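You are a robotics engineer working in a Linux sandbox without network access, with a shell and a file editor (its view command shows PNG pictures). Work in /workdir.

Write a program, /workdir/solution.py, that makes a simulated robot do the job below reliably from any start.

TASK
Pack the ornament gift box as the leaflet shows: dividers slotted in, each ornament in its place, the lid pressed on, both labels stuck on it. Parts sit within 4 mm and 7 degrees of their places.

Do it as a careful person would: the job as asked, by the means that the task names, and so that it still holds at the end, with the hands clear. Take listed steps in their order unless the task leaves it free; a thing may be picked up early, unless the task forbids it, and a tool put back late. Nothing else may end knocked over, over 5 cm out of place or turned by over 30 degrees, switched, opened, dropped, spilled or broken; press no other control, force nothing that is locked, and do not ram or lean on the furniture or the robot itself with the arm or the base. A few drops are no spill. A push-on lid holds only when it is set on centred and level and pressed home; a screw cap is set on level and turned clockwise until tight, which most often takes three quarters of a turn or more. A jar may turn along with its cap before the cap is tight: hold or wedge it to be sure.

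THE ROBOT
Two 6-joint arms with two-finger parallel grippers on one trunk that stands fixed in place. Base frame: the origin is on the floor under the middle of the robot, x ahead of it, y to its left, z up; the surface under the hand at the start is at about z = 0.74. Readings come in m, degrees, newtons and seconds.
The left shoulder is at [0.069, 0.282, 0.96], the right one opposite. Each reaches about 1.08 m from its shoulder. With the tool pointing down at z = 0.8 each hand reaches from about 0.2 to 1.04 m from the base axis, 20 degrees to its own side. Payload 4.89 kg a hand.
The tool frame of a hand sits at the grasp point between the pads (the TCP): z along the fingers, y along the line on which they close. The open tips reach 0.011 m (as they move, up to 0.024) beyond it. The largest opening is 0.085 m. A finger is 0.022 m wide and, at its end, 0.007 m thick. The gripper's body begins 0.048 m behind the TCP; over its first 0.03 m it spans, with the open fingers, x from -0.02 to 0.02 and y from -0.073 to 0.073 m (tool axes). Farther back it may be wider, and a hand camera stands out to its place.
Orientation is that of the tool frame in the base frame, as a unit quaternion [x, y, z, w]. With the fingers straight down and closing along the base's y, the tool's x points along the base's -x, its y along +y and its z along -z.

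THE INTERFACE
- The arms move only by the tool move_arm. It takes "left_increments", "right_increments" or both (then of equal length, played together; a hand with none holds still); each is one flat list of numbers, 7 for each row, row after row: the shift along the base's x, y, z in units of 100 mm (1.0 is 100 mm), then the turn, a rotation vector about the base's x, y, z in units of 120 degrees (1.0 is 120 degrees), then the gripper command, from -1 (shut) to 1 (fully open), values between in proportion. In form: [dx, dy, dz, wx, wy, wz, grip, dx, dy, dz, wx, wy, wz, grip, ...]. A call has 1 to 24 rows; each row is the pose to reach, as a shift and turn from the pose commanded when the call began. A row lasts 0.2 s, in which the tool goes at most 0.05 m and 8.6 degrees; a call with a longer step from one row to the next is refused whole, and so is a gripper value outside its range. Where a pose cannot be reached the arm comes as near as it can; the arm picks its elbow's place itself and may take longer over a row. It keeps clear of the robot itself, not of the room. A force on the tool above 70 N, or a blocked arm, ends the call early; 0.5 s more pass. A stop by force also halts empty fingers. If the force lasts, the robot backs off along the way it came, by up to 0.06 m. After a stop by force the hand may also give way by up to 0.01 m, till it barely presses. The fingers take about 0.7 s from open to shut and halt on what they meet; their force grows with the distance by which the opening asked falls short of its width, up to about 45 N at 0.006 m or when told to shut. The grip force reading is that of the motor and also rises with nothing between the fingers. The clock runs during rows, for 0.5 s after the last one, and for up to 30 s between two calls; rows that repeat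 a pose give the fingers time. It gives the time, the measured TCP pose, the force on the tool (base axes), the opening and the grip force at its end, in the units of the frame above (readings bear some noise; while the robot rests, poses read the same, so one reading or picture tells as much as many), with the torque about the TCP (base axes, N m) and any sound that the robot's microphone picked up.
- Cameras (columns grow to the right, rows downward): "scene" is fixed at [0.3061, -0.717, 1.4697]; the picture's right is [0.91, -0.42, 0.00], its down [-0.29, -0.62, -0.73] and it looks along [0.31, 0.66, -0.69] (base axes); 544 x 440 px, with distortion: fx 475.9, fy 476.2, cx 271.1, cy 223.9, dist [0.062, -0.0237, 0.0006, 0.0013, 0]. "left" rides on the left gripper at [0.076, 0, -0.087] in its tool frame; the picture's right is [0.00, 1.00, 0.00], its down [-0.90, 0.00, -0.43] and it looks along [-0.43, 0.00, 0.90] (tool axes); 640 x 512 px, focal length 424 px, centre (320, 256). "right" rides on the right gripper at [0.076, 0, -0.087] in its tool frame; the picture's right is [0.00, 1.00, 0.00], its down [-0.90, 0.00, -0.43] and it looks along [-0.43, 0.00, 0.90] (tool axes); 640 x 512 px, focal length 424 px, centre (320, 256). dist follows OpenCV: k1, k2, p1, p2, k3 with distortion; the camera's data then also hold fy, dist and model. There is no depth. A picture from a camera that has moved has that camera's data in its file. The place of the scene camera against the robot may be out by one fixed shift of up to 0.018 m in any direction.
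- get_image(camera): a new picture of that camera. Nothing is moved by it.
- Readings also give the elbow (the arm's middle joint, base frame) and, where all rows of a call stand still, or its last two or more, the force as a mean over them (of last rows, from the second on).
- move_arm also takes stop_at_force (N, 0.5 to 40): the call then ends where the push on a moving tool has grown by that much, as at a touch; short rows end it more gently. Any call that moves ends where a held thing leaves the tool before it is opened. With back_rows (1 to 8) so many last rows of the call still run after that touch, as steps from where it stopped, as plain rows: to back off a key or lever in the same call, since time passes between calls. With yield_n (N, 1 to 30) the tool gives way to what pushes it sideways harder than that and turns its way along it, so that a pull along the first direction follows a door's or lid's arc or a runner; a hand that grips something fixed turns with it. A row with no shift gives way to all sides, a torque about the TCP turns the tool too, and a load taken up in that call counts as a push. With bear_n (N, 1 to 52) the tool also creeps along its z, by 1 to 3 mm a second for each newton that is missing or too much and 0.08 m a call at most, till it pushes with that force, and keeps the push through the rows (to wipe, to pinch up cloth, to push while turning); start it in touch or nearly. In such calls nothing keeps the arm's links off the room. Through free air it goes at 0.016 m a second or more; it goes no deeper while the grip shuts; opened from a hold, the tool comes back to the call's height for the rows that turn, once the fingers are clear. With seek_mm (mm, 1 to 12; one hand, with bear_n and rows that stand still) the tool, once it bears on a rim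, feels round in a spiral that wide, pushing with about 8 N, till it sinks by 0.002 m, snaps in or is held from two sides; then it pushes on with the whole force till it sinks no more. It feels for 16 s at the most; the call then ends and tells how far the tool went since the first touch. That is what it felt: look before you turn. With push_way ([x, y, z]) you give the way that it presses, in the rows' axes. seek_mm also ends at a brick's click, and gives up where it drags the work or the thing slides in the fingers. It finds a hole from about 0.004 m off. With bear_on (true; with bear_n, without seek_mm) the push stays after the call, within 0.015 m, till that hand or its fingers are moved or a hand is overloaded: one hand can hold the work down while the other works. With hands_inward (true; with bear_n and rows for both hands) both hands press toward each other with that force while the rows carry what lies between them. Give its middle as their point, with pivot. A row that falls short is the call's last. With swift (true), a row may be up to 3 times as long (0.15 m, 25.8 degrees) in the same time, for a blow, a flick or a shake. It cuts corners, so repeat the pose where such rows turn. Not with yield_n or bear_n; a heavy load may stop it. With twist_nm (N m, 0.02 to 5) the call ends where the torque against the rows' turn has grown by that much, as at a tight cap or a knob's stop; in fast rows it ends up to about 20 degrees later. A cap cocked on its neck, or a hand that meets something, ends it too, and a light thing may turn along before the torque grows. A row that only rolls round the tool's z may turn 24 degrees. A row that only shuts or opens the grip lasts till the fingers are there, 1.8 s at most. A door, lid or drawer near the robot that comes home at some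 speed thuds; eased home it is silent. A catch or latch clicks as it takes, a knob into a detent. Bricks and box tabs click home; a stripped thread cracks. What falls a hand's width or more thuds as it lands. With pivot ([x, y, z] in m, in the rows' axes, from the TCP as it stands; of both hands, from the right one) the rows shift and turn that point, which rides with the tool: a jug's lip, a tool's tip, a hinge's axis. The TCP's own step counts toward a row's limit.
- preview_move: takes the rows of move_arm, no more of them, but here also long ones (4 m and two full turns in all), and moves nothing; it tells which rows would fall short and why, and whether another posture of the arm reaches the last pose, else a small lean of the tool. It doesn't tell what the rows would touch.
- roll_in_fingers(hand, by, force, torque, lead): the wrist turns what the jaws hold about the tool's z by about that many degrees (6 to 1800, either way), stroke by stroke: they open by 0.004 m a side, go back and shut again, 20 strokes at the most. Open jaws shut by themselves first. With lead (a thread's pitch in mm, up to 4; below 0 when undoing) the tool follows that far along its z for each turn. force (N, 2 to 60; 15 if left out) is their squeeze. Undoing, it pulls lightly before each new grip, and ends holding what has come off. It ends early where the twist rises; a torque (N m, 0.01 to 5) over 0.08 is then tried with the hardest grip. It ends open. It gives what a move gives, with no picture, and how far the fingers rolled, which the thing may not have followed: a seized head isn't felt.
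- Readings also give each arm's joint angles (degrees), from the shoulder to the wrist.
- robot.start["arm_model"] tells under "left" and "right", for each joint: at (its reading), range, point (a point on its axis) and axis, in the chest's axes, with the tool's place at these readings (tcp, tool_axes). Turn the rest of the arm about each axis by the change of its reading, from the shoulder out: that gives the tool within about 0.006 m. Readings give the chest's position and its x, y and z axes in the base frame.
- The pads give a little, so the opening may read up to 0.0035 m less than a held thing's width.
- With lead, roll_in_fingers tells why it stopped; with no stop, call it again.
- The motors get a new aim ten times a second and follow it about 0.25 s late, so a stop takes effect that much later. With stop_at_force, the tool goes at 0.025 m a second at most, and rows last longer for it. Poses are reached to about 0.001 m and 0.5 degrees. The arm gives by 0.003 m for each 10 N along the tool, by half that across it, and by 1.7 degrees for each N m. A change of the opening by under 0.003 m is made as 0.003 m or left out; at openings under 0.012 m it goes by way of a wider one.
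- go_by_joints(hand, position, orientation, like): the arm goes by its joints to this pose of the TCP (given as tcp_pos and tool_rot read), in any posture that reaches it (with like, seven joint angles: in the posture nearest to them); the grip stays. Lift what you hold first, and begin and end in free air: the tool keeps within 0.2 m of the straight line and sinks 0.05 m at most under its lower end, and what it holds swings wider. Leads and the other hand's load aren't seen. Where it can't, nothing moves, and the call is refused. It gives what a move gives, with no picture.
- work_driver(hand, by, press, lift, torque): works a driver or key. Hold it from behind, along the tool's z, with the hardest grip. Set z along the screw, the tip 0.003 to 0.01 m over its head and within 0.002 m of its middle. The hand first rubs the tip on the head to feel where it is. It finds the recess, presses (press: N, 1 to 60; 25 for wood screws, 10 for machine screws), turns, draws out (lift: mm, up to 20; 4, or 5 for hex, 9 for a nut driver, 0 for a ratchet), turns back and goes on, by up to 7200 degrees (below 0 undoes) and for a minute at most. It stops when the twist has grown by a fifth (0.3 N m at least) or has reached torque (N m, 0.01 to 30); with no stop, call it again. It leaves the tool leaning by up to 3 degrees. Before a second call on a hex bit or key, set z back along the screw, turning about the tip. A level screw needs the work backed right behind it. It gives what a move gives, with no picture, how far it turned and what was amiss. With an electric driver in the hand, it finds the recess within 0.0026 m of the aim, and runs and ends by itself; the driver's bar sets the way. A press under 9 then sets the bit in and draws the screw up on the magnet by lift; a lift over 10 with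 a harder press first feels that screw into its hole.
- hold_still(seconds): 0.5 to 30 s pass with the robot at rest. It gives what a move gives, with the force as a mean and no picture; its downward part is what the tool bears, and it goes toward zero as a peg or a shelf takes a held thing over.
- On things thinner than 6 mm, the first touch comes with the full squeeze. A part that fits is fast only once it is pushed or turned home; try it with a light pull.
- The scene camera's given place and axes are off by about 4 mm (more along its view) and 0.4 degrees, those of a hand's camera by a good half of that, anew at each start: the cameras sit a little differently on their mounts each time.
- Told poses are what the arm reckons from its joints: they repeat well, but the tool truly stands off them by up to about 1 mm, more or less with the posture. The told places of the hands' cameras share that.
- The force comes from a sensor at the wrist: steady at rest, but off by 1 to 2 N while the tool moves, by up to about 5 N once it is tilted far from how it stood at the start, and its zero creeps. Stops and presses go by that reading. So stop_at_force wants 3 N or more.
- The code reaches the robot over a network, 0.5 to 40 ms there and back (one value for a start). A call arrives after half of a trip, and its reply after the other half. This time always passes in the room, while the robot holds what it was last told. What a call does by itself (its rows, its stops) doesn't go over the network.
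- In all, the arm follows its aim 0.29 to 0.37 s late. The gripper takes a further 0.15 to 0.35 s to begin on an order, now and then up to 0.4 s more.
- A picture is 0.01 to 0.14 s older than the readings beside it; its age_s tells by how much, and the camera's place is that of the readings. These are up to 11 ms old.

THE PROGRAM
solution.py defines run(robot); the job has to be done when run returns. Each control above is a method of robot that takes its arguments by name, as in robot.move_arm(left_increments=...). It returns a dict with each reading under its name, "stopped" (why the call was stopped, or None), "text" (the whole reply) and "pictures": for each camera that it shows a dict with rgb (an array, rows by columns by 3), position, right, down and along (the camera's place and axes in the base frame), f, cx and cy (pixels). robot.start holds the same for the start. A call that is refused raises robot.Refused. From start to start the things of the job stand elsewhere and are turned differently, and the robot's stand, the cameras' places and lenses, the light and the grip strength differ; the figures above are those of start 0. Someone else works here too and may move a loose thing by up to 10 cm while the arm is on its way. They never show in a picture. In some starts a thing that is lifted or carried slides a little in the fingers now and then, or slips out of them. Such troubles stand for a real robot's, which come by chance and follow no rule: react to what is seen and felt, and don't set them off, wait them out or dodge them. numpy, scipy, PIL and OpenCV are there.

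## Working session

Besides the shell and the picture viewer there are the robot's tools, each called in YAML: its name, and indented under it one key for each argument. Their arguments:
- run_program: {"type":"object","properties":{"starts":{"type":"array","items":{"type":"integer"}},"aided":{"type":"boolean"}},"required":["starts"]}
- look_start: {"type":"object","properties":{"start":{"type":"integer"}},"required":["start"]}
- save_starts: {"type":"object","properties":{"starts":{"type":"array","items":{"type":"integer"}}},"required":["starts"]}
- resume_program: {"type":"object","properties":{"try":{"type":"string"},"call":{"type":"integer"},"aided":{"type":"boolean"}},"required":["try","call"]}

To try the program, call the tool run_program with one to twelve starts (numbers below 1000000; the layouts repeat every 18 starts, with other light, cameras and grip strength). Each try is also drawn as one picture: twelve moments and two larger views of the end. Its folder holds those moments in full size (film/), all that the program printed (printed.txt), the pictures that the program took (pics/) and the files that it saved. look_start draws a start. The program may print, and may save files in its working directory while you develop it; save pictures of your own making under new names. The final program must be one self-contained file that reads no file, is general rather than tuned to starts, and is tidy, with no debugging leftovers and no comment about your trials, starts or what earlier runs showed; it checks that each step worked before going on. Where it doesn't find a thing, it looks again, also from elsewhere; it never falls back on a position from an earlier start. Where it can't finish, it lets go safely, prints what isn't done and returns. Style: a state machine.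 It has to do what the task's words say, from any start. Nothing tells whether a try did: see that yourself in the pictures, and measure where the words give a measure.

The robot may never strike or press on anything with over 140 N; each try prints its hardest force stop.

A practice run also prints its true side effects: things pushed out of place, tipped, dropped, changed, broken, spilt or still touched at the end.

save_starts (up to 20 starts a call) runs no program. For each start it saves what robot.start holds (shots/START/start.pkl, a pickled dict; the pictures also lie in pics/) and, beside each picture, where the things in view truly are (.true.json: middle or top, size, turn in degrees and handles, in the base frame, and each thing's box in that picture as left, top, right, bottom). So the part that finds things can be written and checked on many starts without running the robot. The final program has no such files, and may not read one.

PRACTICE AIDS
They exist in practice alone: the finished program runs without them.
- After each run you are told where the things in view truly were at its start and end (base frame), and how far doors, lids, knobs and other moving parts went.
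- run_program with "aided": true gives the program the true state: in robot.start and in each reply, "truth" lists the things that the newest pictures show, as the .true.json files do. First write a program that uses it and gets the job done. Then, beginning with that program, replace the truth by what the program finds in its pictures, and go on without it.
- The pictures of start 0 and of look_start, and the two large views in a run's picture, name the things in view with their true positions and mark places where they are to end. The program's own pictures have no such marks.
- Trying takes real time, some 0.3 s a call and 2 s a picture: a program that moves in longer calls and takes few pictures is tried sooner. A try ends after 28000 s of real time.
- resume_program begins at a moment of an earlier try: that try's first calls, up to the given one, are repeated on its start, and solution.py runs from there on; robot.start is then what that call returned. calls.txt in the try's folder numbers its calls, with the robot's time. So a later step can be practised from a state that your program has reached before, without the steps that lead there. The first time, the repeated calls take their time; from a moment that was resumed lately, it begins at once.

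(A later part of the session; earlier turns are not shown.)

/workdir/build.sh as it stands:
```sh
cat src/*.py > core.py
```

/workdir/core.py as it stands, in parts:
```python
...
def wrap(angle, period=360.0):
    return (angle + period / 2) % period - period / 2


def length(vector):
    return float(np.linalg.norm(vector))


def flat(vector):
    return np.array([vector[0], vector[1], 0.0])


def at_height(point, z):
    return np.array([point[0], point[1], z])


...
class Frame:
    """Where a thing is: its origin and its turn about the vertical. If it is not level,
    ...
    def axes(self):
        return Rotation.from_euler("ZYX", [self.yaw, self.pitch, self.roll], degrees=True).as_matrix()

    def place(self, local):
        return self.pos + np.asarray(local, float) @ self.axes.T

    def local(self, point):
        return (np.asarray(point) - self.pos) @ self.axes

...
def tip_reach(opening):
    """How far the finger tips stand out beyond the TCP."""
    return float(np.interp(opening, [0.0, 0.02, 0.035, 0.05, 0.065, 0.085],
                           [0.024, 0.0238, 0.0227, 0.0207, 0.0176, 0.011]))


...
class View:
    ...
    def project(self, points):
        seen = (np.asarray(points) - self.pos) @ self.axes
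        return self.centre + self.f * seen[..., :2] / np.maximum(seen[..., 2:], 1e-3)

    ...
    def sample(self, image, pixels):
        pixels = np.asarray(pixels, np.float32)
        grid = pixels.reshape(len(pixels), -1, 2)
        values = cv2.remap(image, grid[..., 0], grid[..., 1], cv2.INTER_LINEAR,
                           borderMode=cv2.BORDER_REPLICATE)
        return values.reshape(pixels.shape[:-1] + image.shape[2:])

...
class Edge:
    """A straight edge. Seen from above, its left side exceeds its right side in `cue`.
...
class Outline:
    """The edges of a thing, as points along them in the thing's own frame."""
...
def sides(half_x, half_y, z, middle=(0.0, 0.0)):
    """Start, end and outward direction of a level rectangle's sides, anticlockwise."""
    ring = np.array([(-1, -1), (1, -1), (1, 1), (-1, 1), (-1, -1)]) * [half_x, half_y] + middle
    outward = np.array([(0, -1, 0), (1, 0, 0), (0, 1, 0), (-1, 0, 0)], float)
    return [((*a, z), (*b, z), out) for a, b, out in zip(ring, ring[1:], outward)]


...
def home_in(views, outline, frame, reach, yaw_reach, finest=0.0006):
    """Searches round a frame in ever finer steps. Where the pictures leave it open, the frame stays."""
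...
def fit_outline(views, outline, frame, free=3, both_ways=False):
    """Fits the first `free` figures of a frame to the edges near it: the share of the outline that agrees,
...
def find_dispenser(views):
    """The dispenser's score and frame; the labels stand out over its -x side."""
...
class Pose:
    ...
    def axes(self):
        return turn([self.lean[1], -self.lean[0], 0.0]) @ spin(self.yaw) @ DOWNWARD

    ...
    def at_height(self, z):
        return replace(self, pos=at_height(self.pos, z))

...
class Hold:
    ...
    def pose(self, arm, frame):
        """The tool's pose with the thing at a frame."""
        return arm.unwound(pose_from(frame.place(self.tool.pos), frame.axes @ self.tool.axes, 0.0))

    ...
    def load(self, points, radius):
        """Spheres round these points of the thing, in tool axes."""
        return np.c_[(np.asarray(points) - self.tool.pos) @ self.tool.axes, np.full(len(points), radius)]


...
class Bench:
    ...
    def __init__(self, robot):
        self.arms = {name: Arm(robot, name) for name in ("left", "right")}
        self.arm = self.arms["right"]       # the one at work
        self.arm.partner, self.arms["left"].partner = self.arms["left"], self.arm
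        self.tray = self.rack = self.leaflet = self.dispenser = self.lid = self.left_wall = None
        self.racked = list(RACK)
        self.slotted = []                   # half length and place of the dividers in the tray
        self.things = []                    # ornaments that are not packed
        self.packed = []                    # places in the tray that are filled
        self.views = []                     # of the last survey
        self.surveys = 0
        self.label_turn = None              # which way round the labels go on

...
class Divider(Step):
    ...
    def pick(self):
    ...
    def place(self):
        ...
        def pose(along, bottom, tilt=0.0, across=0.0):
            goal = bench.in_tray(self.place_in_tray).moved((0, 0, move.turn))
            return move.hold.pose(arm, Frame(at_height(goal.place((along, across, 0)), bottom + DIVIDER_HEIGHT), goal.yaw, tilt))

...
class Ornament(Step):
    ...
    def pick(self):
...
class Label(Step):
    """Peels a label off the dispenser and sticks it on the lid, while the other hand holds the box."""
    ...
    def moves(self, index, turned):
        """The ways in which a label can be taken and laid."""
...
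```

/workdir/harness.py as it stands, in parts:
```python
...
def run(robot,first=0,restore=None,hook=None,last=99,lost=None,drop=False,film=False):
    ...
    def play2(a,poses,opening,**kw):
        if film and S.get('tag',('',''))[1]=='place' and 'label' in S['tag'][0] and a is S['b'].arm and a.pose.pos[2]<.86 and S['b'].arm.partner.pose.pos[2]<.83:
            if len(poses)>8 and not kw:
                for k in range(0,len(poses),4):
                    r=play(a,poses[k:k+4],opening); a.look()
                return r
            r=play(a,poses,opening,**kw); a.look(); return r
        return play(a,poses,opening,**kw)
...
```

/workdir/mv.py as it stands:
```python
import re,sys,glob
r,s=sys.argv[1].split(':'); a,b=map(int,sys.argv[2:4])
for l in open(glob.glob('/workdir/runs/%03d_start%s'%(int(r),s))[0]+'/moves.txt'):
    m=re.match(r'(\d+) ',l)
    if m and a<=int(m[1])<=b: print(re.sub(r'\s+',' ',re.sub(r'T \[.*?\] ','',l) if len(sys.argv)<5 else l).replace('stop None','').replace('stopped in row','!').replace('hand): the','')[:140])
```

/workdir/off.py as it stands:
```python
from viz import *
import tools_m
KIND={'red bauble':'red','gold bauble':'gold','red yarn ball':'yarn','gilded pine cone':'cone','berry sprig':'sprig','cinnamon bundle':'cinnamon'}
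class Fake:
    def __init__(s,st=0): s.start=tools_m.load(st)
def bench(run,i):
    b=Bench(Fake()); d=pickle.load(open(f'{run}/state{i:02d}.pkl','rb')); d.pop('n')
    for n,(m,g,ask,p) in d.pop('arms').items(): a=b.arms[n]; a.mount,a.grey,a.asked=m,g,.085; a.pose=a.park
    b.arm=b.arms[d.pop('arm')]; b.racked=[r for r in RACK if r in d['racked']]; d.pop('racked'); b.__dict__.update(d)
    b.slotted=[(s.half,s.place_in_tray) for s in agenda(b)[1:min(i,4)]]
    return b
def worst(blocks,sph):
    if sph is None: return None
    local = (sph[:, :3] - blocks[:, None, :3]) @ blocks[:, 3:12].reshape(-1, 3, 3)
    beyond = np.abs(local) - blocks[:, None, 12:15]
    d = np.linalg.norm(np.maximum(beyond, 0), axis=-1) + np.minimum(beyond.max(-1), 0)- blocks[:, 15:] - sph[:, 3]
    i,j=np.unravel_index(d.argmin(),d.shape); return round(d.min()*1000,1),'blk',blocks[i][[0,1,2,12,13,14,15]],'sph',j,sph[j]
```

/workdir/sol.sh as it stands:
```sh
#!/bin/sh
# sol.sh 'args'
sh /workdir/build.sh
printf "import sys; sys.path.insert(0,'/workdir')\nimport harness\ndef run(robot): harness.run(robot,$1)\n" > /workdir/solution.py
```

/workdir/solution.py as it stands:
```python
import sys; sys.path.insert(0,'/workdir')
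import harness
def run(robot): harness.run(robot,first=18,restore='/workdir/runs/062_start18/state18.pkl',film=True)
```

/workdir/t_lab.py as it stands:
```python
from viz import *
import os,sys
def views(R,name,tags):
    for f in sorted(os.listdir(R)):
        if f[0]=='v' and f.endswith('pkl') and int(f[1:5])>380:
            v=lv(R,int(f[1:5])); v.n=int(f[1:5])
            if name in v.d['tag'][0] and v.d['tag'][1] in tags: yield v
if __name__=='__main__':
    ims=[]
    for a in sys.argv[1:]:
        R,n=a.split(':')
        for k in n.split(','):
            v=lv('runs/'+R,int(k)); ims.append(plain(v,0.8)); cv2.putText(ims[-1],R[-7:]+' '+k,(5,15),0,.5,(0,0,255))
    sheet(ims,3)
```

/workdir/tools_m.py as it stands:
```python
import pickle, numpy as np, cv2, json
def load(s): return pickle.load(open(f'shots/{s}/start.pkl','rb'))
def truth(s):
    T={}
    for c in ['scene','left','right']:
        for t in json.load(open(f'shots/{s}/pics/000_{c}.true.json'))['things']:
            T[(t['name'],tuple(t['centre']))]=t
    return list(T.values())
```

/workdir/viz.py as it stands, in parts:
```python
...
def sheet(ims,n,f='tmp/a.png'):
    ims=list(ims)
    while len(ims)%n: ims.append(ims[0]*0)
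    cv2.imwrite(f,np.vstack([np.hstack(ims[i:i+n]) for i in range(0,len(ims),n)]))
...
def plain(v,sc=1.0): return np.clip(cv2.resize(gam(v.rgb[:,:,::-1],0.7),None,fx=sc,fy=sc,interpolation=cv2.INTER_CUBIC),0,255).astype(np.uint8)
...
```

resume_program:
  try: "062_start18"
  call: 517
  aided: true

```text
start 18: the program ran to its end; ended at 1078 s after 75 calls; force stops 0; side effects: none; picture: runs/063_start18/film.png
truly, at the start (base frame, m): large kraft tray middle [0.674, -0.017, 0.762], turned -93.0 degrees; long divider middle [0.795, -0.017, 0.764], turned -89.0 degrees; short divider middle [0.829, -0.016, 0.764], turned -89.0 degrees; short divider middle [0.863, -0.015, 0.764], turned -89.0 degrees; red bauble middle [0.613, 0.172, 0.764], turned 70.0 degrees; red bauble middle [0.479, 0.311, 0.76], turned 46.0 degrees; gold bauble middle [0.717, 0.26, 0.764], turned -2.0 degrees; gold bauble middle [0.827, 0.187, 0.764], turned -169.0 degrees; red yarn ball middle [0.83, 0.093, 0.756], turned 101.0 degrees; red yarn ball middle [0.407, 0.286, 0.756], turned -175.0 degrees; gilded pine cone middle [0.731, 0.325, 0.759], turned -180.0 degrees; gilded pine cone middle [0.732, 0.205, 0.759], turned 0.0 degrees; berry sprig middle [0.717, 0.413, 0.757], turned 57.0 degrees; cinnamon bundle middle [0.845, 0.329, 0.756], turned -90.0 degrees; berry sprig middle [0.509, 0.053, 0.754], turned 179.0 degrees; cinnamon bundle middle [1.006, 0.342, 0.752], turned -86.0 degrees
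truly, at the end (base frame, m): large kraft tray middle [0.679, -0.026, 0.762], turned -94.0 degrees; long divider middle [0.679, -0.025, 0.762], turned -94.0 degrees; short divider middle [0.683, 0.032, 0.762], turned 176.0 degrees; short divider middle [0.675, -0.083, 0.762], turned 176.0 degrees; red bauble middle [0.625, 0.064, 0.763], turned -6.0 degrees; red bauble middle [0.727, -0.117, 0.763], turned 160.0 degrees; gold bauble middle [0.612, -0.109, 0.763], turned 34.0 degrees; gold bauble middle [0.744, 0.057, 0.763], turned -177.0 degrees; red yarn ball middle [0.709, 0.056, 0.76], turned 37.0 degrees; red yarn ball middle [0.649, -0.109, 0.76], turned 103.0 degrees; gilded pine cone middle [0.696, -0.108, 0.76], turned -5.0 degrees; gilded pine cone middle [0.659, 0.058, 0.76], turned 177.0 degrees; berry sprig middle [0.701, -0.027, 0.758], turned -4.0 degrees; cinnamon bundle middle [0.618, -0.021, 0.756], turned -95.0 degrees; berry sprig middle [0.658, -0.023, 0.758], turned 176.0 degrees; cinnamon bundle middle [0.741, -0.029, 0.756], turned -94.0 degrees
The box is packed.
calls 592 pics 29 t 1077.8
```

```bash
cd /workdir && cat runs/063_start18/log.txt | cut -c1-150; python3 mv.py 63:18 536 560; cat > t_film.py <<'E'
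from t_lab import *
R='runs/'+sys.argv[1]; ims=[]
a,b=map(int,sys.argv[2:4])
for v in views(R,'label',('place',)):
    if a<=v.n<=b:
        im=plain(v,1.0)[150:380,200:440]; im=cv2.resize(im,None,fx=1.5,fy=1.5,interpolation=cv2.INTER_CUBIC); cv2.putText(im,'%d z%.1f w%.0f'%(v.n,(v.pose.pos[2]+v.pose.axes[2,2]*tip_reach(v.d['opening'])-LID_ON)*1000,v.d['opening']*1000),(5,15),0,.5,(0,255,255)); ims.append(im)
sheet(ims,4)
E
python3 t_film.py 063_start18 536 572
```

```text
#18 the caution label  @517 t=0
   find>pick @519 cpu 0
   pick>place @530 cpu 1 left lean 45 yaw 108 open 33 w 0.3 
   place>check @587 cpu 1 trayerr [-0.3  0.5  0.2]
   check>done @590 cpu 0 seen 0.77 [0.8 0.1 0. ] 0.0 trayerr [-0.8 -0.5 -0.1]
The box is packed.
calls 592 pics 29 t 1077.8
536 r t1019 [ 601. -120.8 807.6] F [ 0.8 -0.2 3. ] w 0.0 rows 8 stop 5 ! 8 (right  force on the tool changed 
537 r t1021 [ 600.8 -120.9 806.4] F [-0.9 -0.4 12. ] w 0.0 rows 5  
538 l t1022 [735.1 40.6 840.3] F [0.7 0. 0. ] w 0.3 rows 3  
539 l t1024 [734.1 32. 835.4] F [ 0.3 0.5 -0.1] w 0.3 rows 4  
541 l t1025 [734.3 25.8 828. ] F [ 0.6 0.3 -0.2] w 0.3 rows 4  
543 l t1027 [734.1 27.5 818.1] F [ 0.5 -0.5 -1.5] w 0.3 rows 4  
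545 l t1028 [734.7 30.8 815.6] F [0.2 2.1 1.2] w 0.3 rows 3  
547 l t1029 [734.7 30.6 815.5] F [0.8 1.6 1.3] w 0.3 rows 2  
549 l t1031 [734.9 30.3 810.4] F [ 1.3 0.5 -0.2] w 0.3 rows 7 stop 10 ! 7 (left  force on the tool changed 
551 l t1032 [734.7 30.4 812.4] F [ 1.1 0.4 -1.5] w 0.3 rows 2  
553 l t1034 [734.5 29.9 812.4] F [ 0.9 0. -1.6] w 10.9 rows 2  
555 l t1036 [734.4 29.6 810.8] F [ 1. 0.4 -0.2] w 11.2 rows 6 stop 10 ! 6 (left  force on the tool changed 
557 l t1037 [734.3 29.7 811.7] F [ 0.5 0.1 -1.4] w 10.9 rows 2  
559 l t1038 [734.2 29.7 811.9] F [ 0.5 0.4 -1.3] w 16.0 rows 2  
```

View /workdir/tmp/a.png

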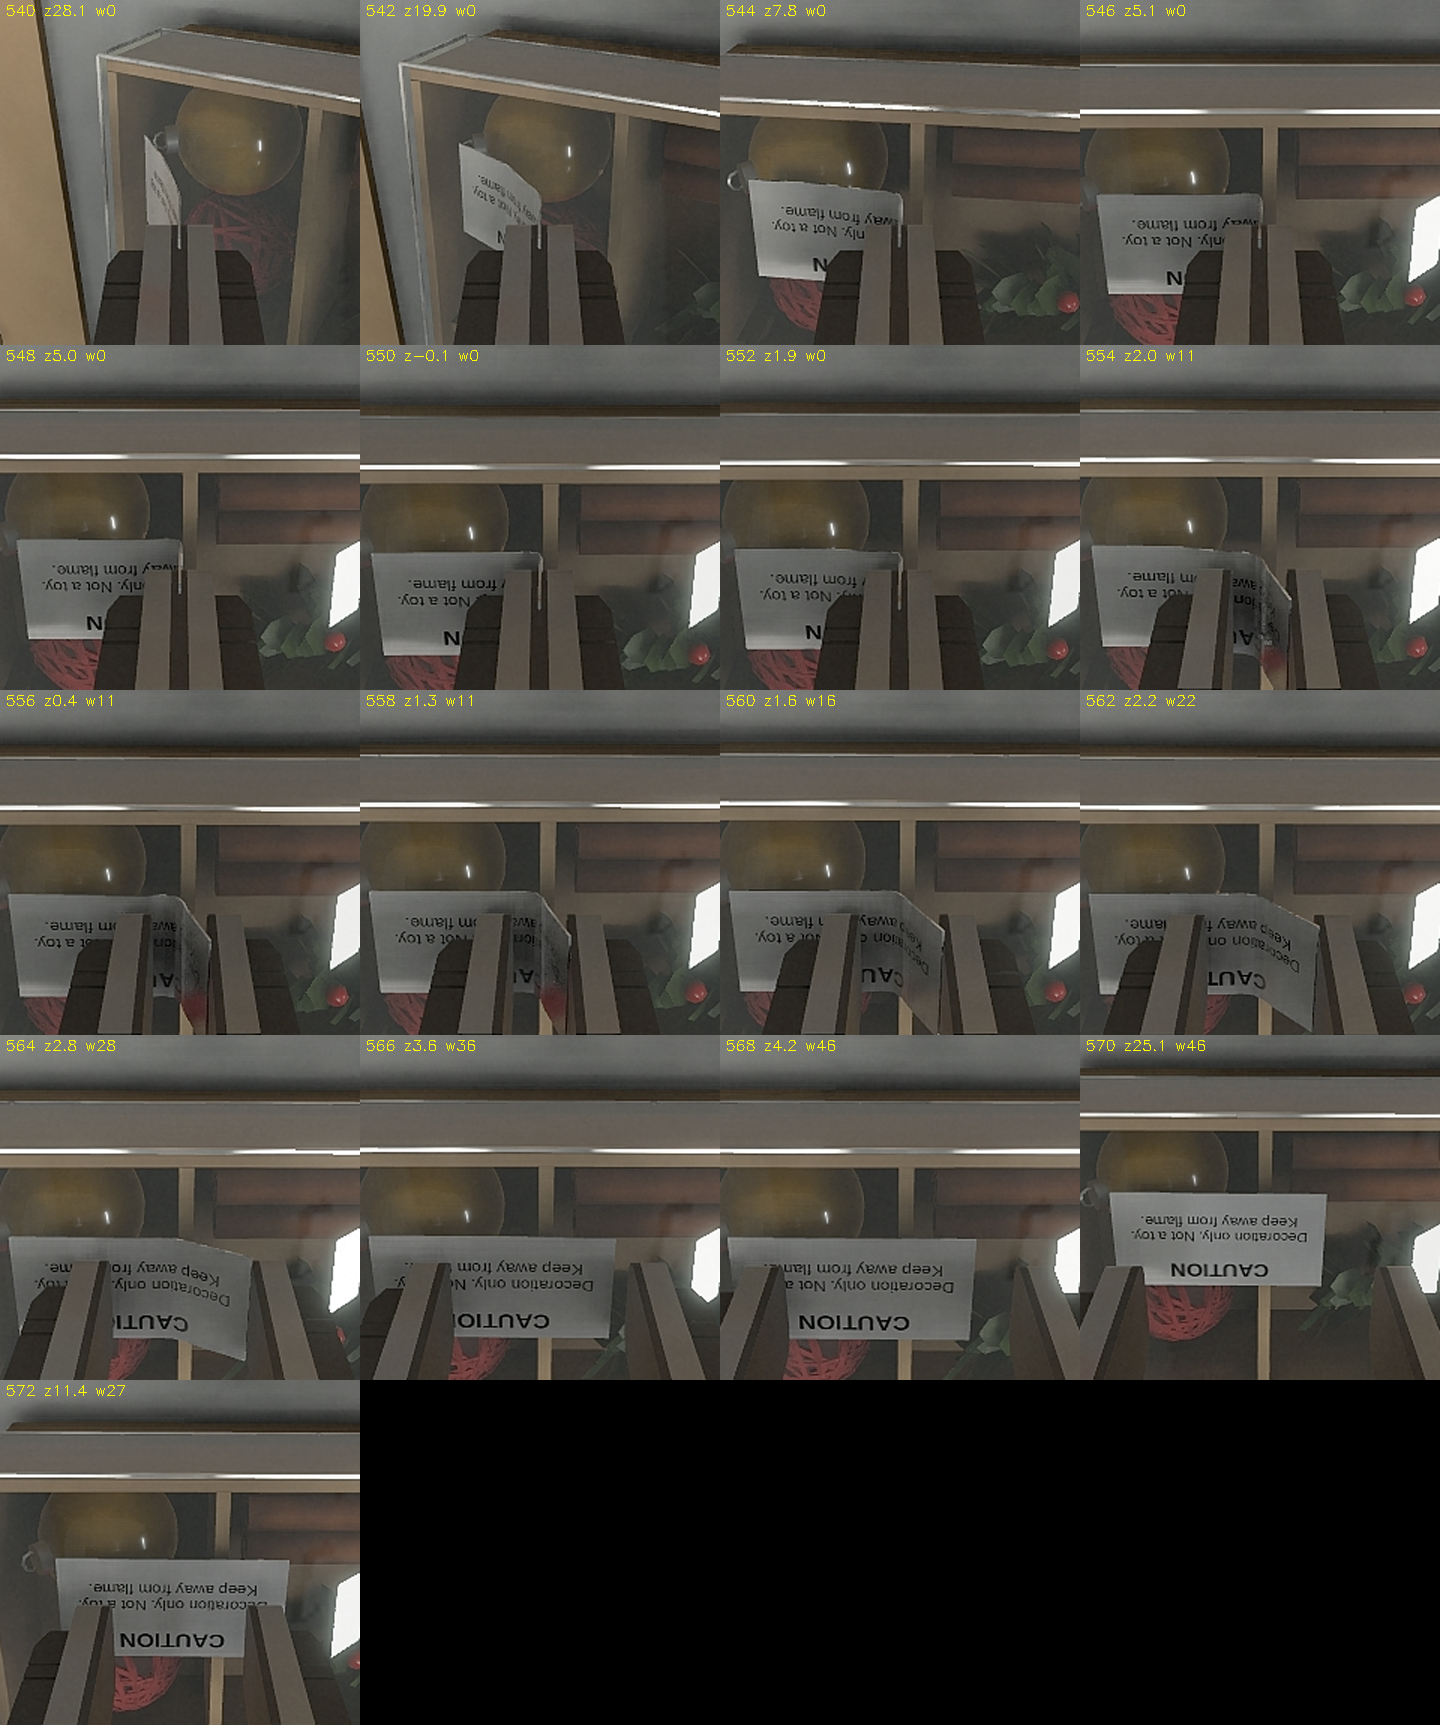

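```bash
cd /workdir && sed -i 's/if len(poses)>8 and not kw:/if len(poses)>8 and not kw and film==1:/' harness.py && sh sol.sh "first=18,restore='/workdir/runs/062_start18/state18.pkl',film=2"
```

```text
(no output)
```

resume_program:
  try: "062_start18"
  call: 517

```text
start 18: the program ran to its end; ended at 1077 s after 69 calls; force stops 0; side effects: none; picture: runs/064_start18/film.png
truly, at the start (base frame, m): large kraft tray middle [0.674, -0.017, 0.762], turned -93.0 degrees; long divider middle [0.795, -0.017, 0.764], turned -89.0 degrees; short divider middle [0.829, -0.016, 0.764], turned -89.0 degrees; short divider middle [0.863, -0.015, 0.764], turned -89.0 degrees; red bauble middle [0.613, 0.172, 0.764], turned 70.0 degrees; red bauble middle [0.479, 0.311, 0.76], turned 46.0 degrees; gold bauble middle [0.717, 0.26, 0.764], turned -2.0 degrees; gold bauble middle [0.827, 0.187, 0.764], turned -169.0 degrees; red yarn ball middle [0.83, 0.093, 0.756], turned 101.0 degrees; red yarn ball middle [0.407, 0.286, 0.756], turned -175.0 degrees; gilded pine cone middle [0.731, 0.325, 0.759], turned -180.0 degrees; gilded pine cone middle [0.732, 0.205, 0.759], turned 0.0 degrees; berry sprig middle [0.717, 0.413, 0.757], turned 57.0 degrees; cinnamon bundle middle [0.845, 0.329, 0.756], turned -90.0 degrees; berry sprig middle [0.509, 0.053, 0.754], turned 179.0 degrees; cinnamon bundle middle [1.006, 0.342, 0.752], turned -86.0 degrees
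truly, at the end (base frame, m): large kraft tray middle [0.679, -0.026, 0.762], turned -94.0 degrees; long divider middle [0.679, -0.025, 0.762], turned -94.0 degrees; short divider middle [0.683, 0.032, 0.762], turned 176.0 degrees; short divider middle [0.675, -0.083, 0.762], turned 176.0 degrees; red bauble middle [0.625, 0.064, 0.763], turned -6.0 degrees; red bauble middle [0.727, -0.118, 0.763], turned 160.0 degrees; gold bauble middle [0.612, -0.109, 0.763], turned 34.0 degrees; gold bauble middle [0.744, 0.057, 0.763], turned -177.0 degrees; red yarn ball middle [0.708, 0.056, 0.76], turned 37.0 degrees; red yarn ball middle [0.648, -0.109, 0.76], turned 103.0 degrees; gilded pine cone middle [0.696, -0.109, 0.76], turned -5.0 degrees; gilded pine cone middle [0.659, 0.058, 0.76], turned 177.0 degrees; berry sprig middle [0.701, -0.027, 0.758], turned -4.0 degrees; cinnamon bundle middle [0.618, -0.021, 0.756], turned -95.0 degrees; berry sprig middle [0.657, -0.023, 0.758], turned 176.0 degrees; cinnamon bundle middle [0.741, -0.029, 0.756], turned -94.0 degrees
The box is packed.
calls 586 pics 26 t 1077.3
```

```bash
cd /workdir && grep seen runs/064_start18/log.txt | cut -c1-150; python3 mv.py 64:18 538 556 T;  python3 mv.py 62:18 538 546 T; python3 mv.py 62:24 502 511 T;python3 mv.py 62:18 489 497 T; cat runs/062_start18/calls.txt | sed -n '536,548p' | cut -c1-200
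```

```text
   check>done @584 cpu 0 seen 0.81 [ 0.3 -0.8  0. ] 0.0
538 l t1023 [735.1 40.7 840.4] F [0.1 0. 0.3] T [-10. 80. 20.] w 0.3 rows 3  
539 l t1026 [734.5 29.9 815.6] F [1.1 0.9 0.5] T [ 80. 30. -10.] w 0.3 rows 15  
541 l t1028 [734.5 29.9 815.5] F [1.1 0.4 1.1] T [ 40. 50. -10.] w 0.3 rows 2  
543 l t1030 [735.3 29.9 810.7] F [ 1.1 0. -0.2] T [ 30. 10. -20.] w 0.3 rows 7 stop 10 ! 7 (left  force on the tool changed 
545 l t1031 [735.1 30.2 813. ] F [ 1.2 0.4 -1. ] T [ 10. 30. -30.] w 0.3 rows 2  
547 l t1033 [734.8 30. 812.5] F [-0.1 0. -1.2] T [-10. 0. 0.] w 10.9 rows 2  
549 l t1035 [734.6 29.8 810.9] F [ 0.7 0. -0.2] T [20. 30. 0.] w 10.9 rows 6 stop 10 ! 6 (left  force on the tool changed 
551 l t1036 [734.4 29.9 811.9] F [ 0.1 0. -1.1] T [ 0. 40. 0.] w 10.9 rows 2  
553 l t1038 [734.2 29.8 812.1] F [ 0.4 -0.4 -1.2] T [ 70. 70. -10.] w 16.0 rows 2  
555 l t1039 [735. 29.7 812.3] F [ 0.1 -0.1 -1.3] T [ 10. 30. -10.] w 22.1 rows 2  
538 l t1023 [735.7 40.7 840.6] F [0.6 0.1 0.2] T [-30. 150. 60.] w 0.3 rows 3  
539 l t1026 [734.5 30. 815.4] F [0.6 1.4 1.4] T [ 60. 0. -20.] w 0.3 rows 15  
540 l t1027 [734.5 30. 815.3] F [0.5 0.9 1.4] T [ 70. -30. -20.] w 0.3 rows 2  
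541 l t1030 [735.1 29.7 810.7] F [0.7 0.4 0. ] T [ 10. -40. -10.] w 0.3 rows 7 stop 10 ! 7 (left  force on the tool changed 
542 l t1031 [735. 30.1 812.5] F [ 1. 0.1 -1.1] T [ 40. 0. -10.] w 0.3 rows 2  
543 l t1032 [734.9 30.2 812.7] F [ 0.3 -0.1 -1.2] T [ 0. 50. 0.] w 10.9 rows 2  
544 l t1034 [734.8 29.9 811. ] F [ 1.1 0.1 -0.1] T [30. 80. 0.] w 11.2 rows 6 stop 10 ! 6 (left  force on the tool changed 
545 l t1035 [734.6 29.9 811.8] F [ 0.3 0. -1.2] T [ 0. 70. 0.] w 10.9 rows 2  
546 l t1036 [734.5 29.9 812. ] F [ 0.5 0. -1.5] T [ 0. 90. 0.] w 16.0 rows 2  
502 l t980 [541. 42. 806.6] F [ 1.6 -1.2 11. ] T [110. 260. -20.] w 0.0 rows 5  
503 r t981 [700. -6.6 840.5] F [0.2 0.1 0.3] T [-40. 40. 0.] w 0.3 rows 3  
504 r t985 [710. -8.4 815.9] F [-2.7 2. 0.7] T [-160. 160. -30.] w 0.3 rows 15  
505 r t986 [710. -8.4 815.9] F [-2.9 1.8 1. ] T [-130. 110. -20.] w 0.3 rows 2  
506 r t988 [710.2 -8. 809.7] F [-0.4 1.4 -0.3] T [-160. 20. -10.] w 0.3 rows 7 stop 10 ! 7 (right  force on the tool changed 
507 r t990 [710.2 -8.1 811.7] F [-2.3 2.4 -1.8] T [-170. 150. -40.] w 0.3 rows 3  
508 r t992 [710.9 -8.9 813.1] F [ 0.7 1.6 -1. ] T [-230. 110. -30.] w 11.1 rows 2  
509 r t994 [710.7 -8.9 809.8] F [0.8 1.7 0. ] T [-220. 130. 0.] w 11.7 rows 6 stop 10 ! 6 (right  force on the tool changed 
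510 r t995 [710.6 -8.6 812.1] F [ 0.8 1.3 -1.3] T [-200. 110. -40.] w 11.1 rows 2  
511 r t996 [710.5 -8.7 812.3] F [ 1. 1.2 -1.3] T [-200. 130. -30.] w 16.5 rows 2  
489 r t922 [725.9 -94.7 840.2] F [-0.7 0.2 0.9] T [ -80. -110. -30.] w 0.3 rows 3  
490 r t926 [ 724.6 -105.5 814.5] F [-0.9 -0.4 0.4] T [ 80. -130. 40.] w 0.3 rows 15  
491 r t927 [ 724.7 -105.2 814.9] F [ 0.3 0.4 -1.4] T [ 60. -170. 20.] w 0.3 rows 2  
492 r t929 [ 725.6 -105. 809.8] F [-0.1 0.1 0.5] T [ 40. -130. 30.] w 0.3 rows 7 stop 10 ! 7 (right  force on the tool changed 
493 r t930 [ 725.4 -105. 812. ] F [-0.4 0.2 0.1] T [ 30. -130. 30.] w 0.3 rows 2  
494 r t931 [ 725.2 -105. 812.4] F [-0.3 -0.3 0.4] T [ 30. -100. 30.] w 10.9 rows 2  
495 r t933 [ 725. -104.8 809.9] F [-0.1 -0.9 1.7] T [ 60. -100. 30.] w 10.9 rows 6 stop 10 ! 6 (right  force on the tool changed 
496 r t934 [ 724.7 -104.9 811.9] F [-0.7 -0.3 -0.3] T [ 50. -120. 30.] w 10.9 rows 2  
497 r t936 [ 725.3 -104.9 812.1] F [-0.7 -0.1 -0.1] T [ 20. -120. 30.] w 16.0 rows 2  
536 1019.8 s move_arm
537 1021.4 s move_arm
538 1022.7 s move_arm
539 1026.3 s move_arm
540 1027.4 s move_arm
541 1029.5 s move_arm
542 1030.6 s move_arm
543 1032.1 s move_arm
544 1033.8 s move_arm
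545 1034.9 s move_arm
546 1036.3 s move_arm
547 1037.8 s move_arm
548 1039.1 s move_arm
```

```bash
cd /workdir && cat > t_film2.py <<'E'
from t_lab import *
R='runs/'+sys.argv[1]; a,b=map(int,sys.argv[2:4]); ims=[]
for v in views(R,'label',('place',)):
    if a<=v.n<=b:
        st=pickle.load(open('runs/062_start18/state18.pkl','rb'))
        lid=Frame(at_height(v.tray.pos,LID_ON),v.tray.yaw+st['label_turn']); g=Frame(lid.place((0.068,-0.0523,0)),lid.yaw)
        xs,ys=np.meshgrid(np.arange(0.04,-0.03,-0.0002),np.arange(-0.02,0.02,0.0002))
        im=v.sample(v.rgb,v.project(g.place(np.dstack([xs,ys,0*xs]))))[:,:,::-1]
        im=np.clip(gam(im,0.7),0,255).astype(np.uint8).copy()
        for x in (0.025,-0.025,-0.00835): cv2.line(im,(int((0.04-x)/0.0002),0),(int((0.04-x)/0.0002),200),(0,255,0))
        cv2.putText(im,str(v.n),(5,15),0,.5,(0,255,255)); ims.append(im)
sheet(ims,4)
E
python3 t_film2.py 063_start18 536 570
```

```text
(no output)
```

View /workdir/tmp/a.png

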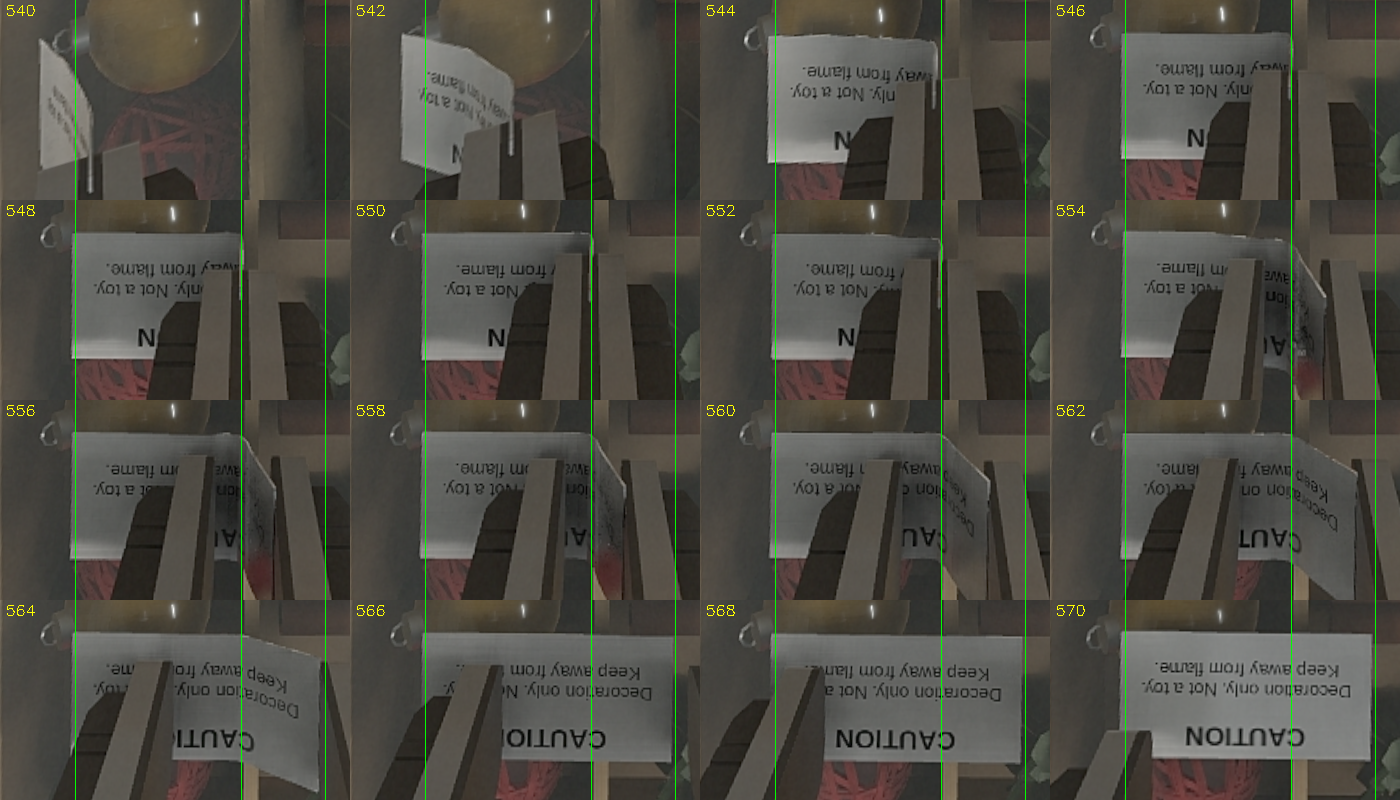

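```bash
cd /workdir && cat > t_disp4.py <<'E'
from t_lab import *
def lab(i,x=-0.024):
    return Outline([Edge(a,b,REDDER) for a,b,out in sides(0.0112,LABEL_WIDTHS[i]/2,0.0,(x-0.0138,LABEL_ROWS[i])) if out[0]<1],0.002)
for R in sorted(glob.glob('runs/06[12]*')+glob.glob('runs/052*')):
    if not os.path.exists(R+'/state17.pkl'): continue
    d0=pickle.load(open(R+'/state17.pkl','rb'))['dispenser']; o=''; done=set()
    for v in views(R,'label',('find','pick')):
        i=int('caution' in v.d['tag'][0]); k=(i,v.d['tag'][1])
        if k in done: continue
        if k[1]=='find':
            s,d=find_dispenser([v]); d=fit_outline([v],DISPENSER,d)[1]; d=Frame(d.pos,d.yaw+180*(abs(wrap(d.yaw-d0.yaw))>90)); o+='\n   f%d'%i
        elif length(flat(v.pose.pos-d.pos))>0.11 or v.pose.pos[2]>.87 or v.d['opening']<.01: continue
        else:
            s,f=fit_outline([v],DISPENSER,d); o+=' | p D %.2f %s'%(s,(d.local(f.pos)*1000)[:2].round(1))
        done.add(k)
        s,f=home_in([v],lab(i),d,0.005,0.0); s2,f=fit_outline([v],lab(i),f,free=2); o+=' L %.2f %.2f %s'%(s,s2,(d.local(f.pos)*1000)[:2].round(1))
    print(R,o)
E
python3 t_disp4.py
```

```text
runs/052_start1 
   f0 L 0.85 0.81 [-0.4 -0. ] | p D 0.78 [-1.1  0.3] L 0.87 0.70 [-1.   0.3]
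   f1 L 0.84 0.91 [-0.2 -0.1] | p D 0.88 [0.1 0.1] L 0.85 0.68 [ 0.2 -0.1]
runs/052_start2 
   f0 L 0.77 0.59 [-0.4  0. ] | p D 0.80 [1.4 0.4] L 0.79 0.70 [ 1.2 -0.1]
   f1 L 0.82 0.79 [-0.5 -0. ] | p D 0.90 [1.1 0.2] L 0.84 0.68 [1.1 0.1]
runs/052_start4 
   f0 L 0.78 0.70 [-0.5 -0. ] | p D 0.80 [0.2 1.1] L 0.81 0.62 [0.1 0.7]
   f1 L 0.74 1.00 [-0.6 -0.1] | p D 0.80 [0.3 0.5] L 0.85 0.68 [0.2 0.3]
runs/052_start5 
   f0 L 0.79 0.51 [-0.9 -0.1] | p D 0.66 [0.3 0.2] L 0.78 0.59 [-0.4 -0.3]
   f1 L 0.74 0.76 [-0.6 -0.1] | p D 0.80 [ 1.1 -0.1] L 0.82 0.68 [ 0.7 -0.3]
runs/052_start8 
   f0 L 0.79 0.92 [-0.2  0.1] | p D 0.70 [-1.  -0.2] L 0.82 0.70 [-0.8 -0. ]
   f1 L 0.84 1.00 [-0.3  0.1] | p D 0.90 [-0.8 -0. ] L 0.87 0.68 [-0.7 -0.1]
runs/061_start17 
   f0 L 0.80 1.00 [-0.3 -0. ] | p D 0.53 [-1.5 -0. ] L 0.84 0.68 [-1.1 -0.7]
   f1 L 0.82 1.00 [-0.5 -0.1] | p D 0.90 [0.5 0.8] L 0.86 0.68 [0.7 0.4]
runs/061_start3 
   f0 L 0.81 0.46 [-0.6  0. ] | p D 0.77 [0.1 0.7] L 0.87 0.70 [0.  0.8]
   f1 L 0.77 0.53 [-0.6  0.1] | p D 0.91 [0.2 0.7] L 0.36 0.44 [0.8 3.2]
runs/061_start9 
   f0 L 0.70 0.59 [-0.9  0.2] | p D 0.71 [-0.   0.4] L 0.77 0.65 [-0.6 -0.2]
   f1 L 0.74 0.65 [-0.9  0.1] | p D 0.67 [-0.1  0.5] L 0.80 0.68 [-0.5  0.1]
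runs/062_start18 
   f0 L 0.83 0.59 [-0.6  0.1] | p D 0.81 [-1.8  0.4] L 0.79 0.62 [-2.1 -0. ]
   f1 L 0.77 1.00 [-0.7 -0.1] | p D 0.90 [-0.1 -1. ] L 0.87 0.68 [ 0.1 -1.1]
runs/062_start24 
   f0 L 0.73 0.65 [-0.5  0. ] | p D 0.76 [-0.3 -0.2] L 0.78 0.62 [-0.8 -0.4]
   f1 L 0.77 1.00 [-0.6 -0.1] | p D 0.87 [0.7 0.7] L 0.84 0.68 [0.6 0.3]
runs/062_start25 
   f0 L 0.84 0.59 [-0.4  0. ] | p D 0.82 [-0.   0.4] L 0.82 0.62 [-0.2 -0.2]
   f1 L 0.74 1.00 [-0.6 -0.1] | p D 0.90 [-0.3 -0.1] L 0.85 0.68 [-0.4 -0.4]
runs/062_start29 
   f0 L 0.75 0.65 [-0.5 -0. ] | p D 0.07 [-0.   0.3] L 0.75 0.65 [ 2.  -0.6]
   f1 L 0.82 0.85 [-0.4 -0.1] | p D 0.22 [1.4 0.2] L 0.77 0.68 [ 1.7 -0.2]
runs/062_start30 
   f0 L 0.83 0.68 [-0.5  0.1] | p D 0.73 [1.4 0.2] L 0.79 0.65 [0.9 0.1]
   f1 L 0.77 1.00 [-0.6 -0.1] | p D 0.72 [1.5 0.4] L 0.82 0.68 [1.1 2. ]
runs/062_start31 
   f0 L 0.84 0.59 [-0.4 -0.1] | p D 0.80 [-0.7  0.1] L 0.85 0.68 [-0.6 -0.4]
   f1 L 0.82 0.94 [-0.4 -0.1] | p D 0.78 [-0.4 -0.1] L 0.87 0.68 [-0.3 -0.3]
runs/062_start32 
   f0 L 0.79 0.62 [-0.5 -0. ] | p D 0.77 [-1.7  0.5] L 0.84 0.70 [-1.9  0.7]
   f1 L 0.83 0.44 [-0.7  0. ]
```

```bash
cd /workdir && python3 mv.py 62:32 522 531; sed -n '524,532p' runs/062_start32/calls.txt; cat > t_lm.py <<'E'
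from off import *
import sys,time
for R,i in [(a.split(':')[0],int(a.split(':')[1])) for a in sys.argv[1:]]:
    b=bench('runs/'+R,i); print(R,'tray',b.tray.pos,round(b.tray.yaw),'disp',b.dispenser.pos,round(b.dispenser.yaw),'turn',b.label_turn)
    for idx in (0,1):
        st=Label(b,'x',idx)
        for turned in (0,180):
            t=time.time(); print('  ',idx,turned,[(m.arm.name[0],round(length(m.pick.lean)),round(m.pick.yaw)) for m in st.moves(idx,turned)],'%.1fs'%(time.time()-t))
E
python3 t_lm.py 062_start32:18 062_start31:17 062_start29:17
```

```text
523 r t1021 [ 642.9 -307.3 912.3] F [-0.1 0.3 -0.2] w 85.2 rows 10  
525 r t1024 [ 400. -459.6 1079. ] F [0.1 0.1 0.5] w 85.2 rows 11  
530 r t1030 [645.2 -20.9 925.8] F [ 0. -0.4 0.1] w 85.2 rows 16  
524 1020.6 s get_image
525 1024.3 s move_arm
526 1024.4 s preview_move
527 1024.8 s preview_move
528 1025.6 s preview_move
529 1026.0 s preview_move
530 1030.3 s move_arm
531 1030.3 s get_image
532 1032.7 s move_arm
062_start32 tray [ 0.61  -0.064  0.784] 110 disp [ 0.647 -0.305  0.78 ] 19 turn 0
   0 0 [('r', 45, -71), ('r', 38, -71), ('r', 30, -71)] 1.4s
   0 180 [('l', 45, 109), ('l', 45, -71), ('l', 38, 109), ('l', 38, -71), ('l', 30, 109), ('l', 30, -71)] 11.5s
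   1 0 [('l', 45, 109), ('l', 45, -71), ('l', 38, 109), ('l', 38, -71)] 3.3s
   1 180 [('r', 45, 109), ('l', 45, 109), ('r', 38, 109), ('l', 38, 109), ('r', 30, 109)] 3.4s
062_start31 tray [0.612 0.005 0.784] 77 disp [ 0.659 -0.209  0.78 ] 323 turn None
   0 0 [('r', 45, 53), ('r', 45, -127), ('l', 45, 53), ('r', 38, 53), ('r', 38, -127), ('l', 38, 53), ('r', 30, 53), ('r', 30, -127), ('l', 30, 53)] 4.6s
   0 180 [('l', 45, 53), ('l', 38, 53), ('l', 30, 53)] 3.3s
   1 0 [('r', 45, 53), ('r', 45, -127), ('l', 45, -127), ('r', 38, 53), ('r', 38, -127), ('l', 38, -127), ('r', 30, 53), ('r', 30, -127), ('l', 30, -127)] 3.6s
   1 180 [('r', 45, 53), ('r', 45, -127), ('l', 45, 53), ('r', 38, 53), ('r', 38, -127), ('l', 38, 53), ('r', 30, 53), ('r', 30, -127), ('l', 30, 53)] 6.3s
062_start29 tray [ 0.421 -0.063  0.784] 175 disp [ 0.48  -0.282  0.78 ] 7 turn None
   0 0 [('l', 45, 97), ('l', 45, -83), ('l', 38, 97), ('l', 38, -83), ('l', 30, 97), ('l', 30, -83)] 2.5s
   0 180 [('l', 45, 97), ('l', 45, -83), ('l', 38, 97), ('l', 38, -83), ('l', 30, 97), ('l', 30, -83)] 2.6s
   1 0 [('l', 45, 97), ('l', 45, -83), ('l', 38, 97), ('l', 38, -83), ('l', 30, 97), ('l', 30, -83)] 2.5s
   1 180 [] 2.4s
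```

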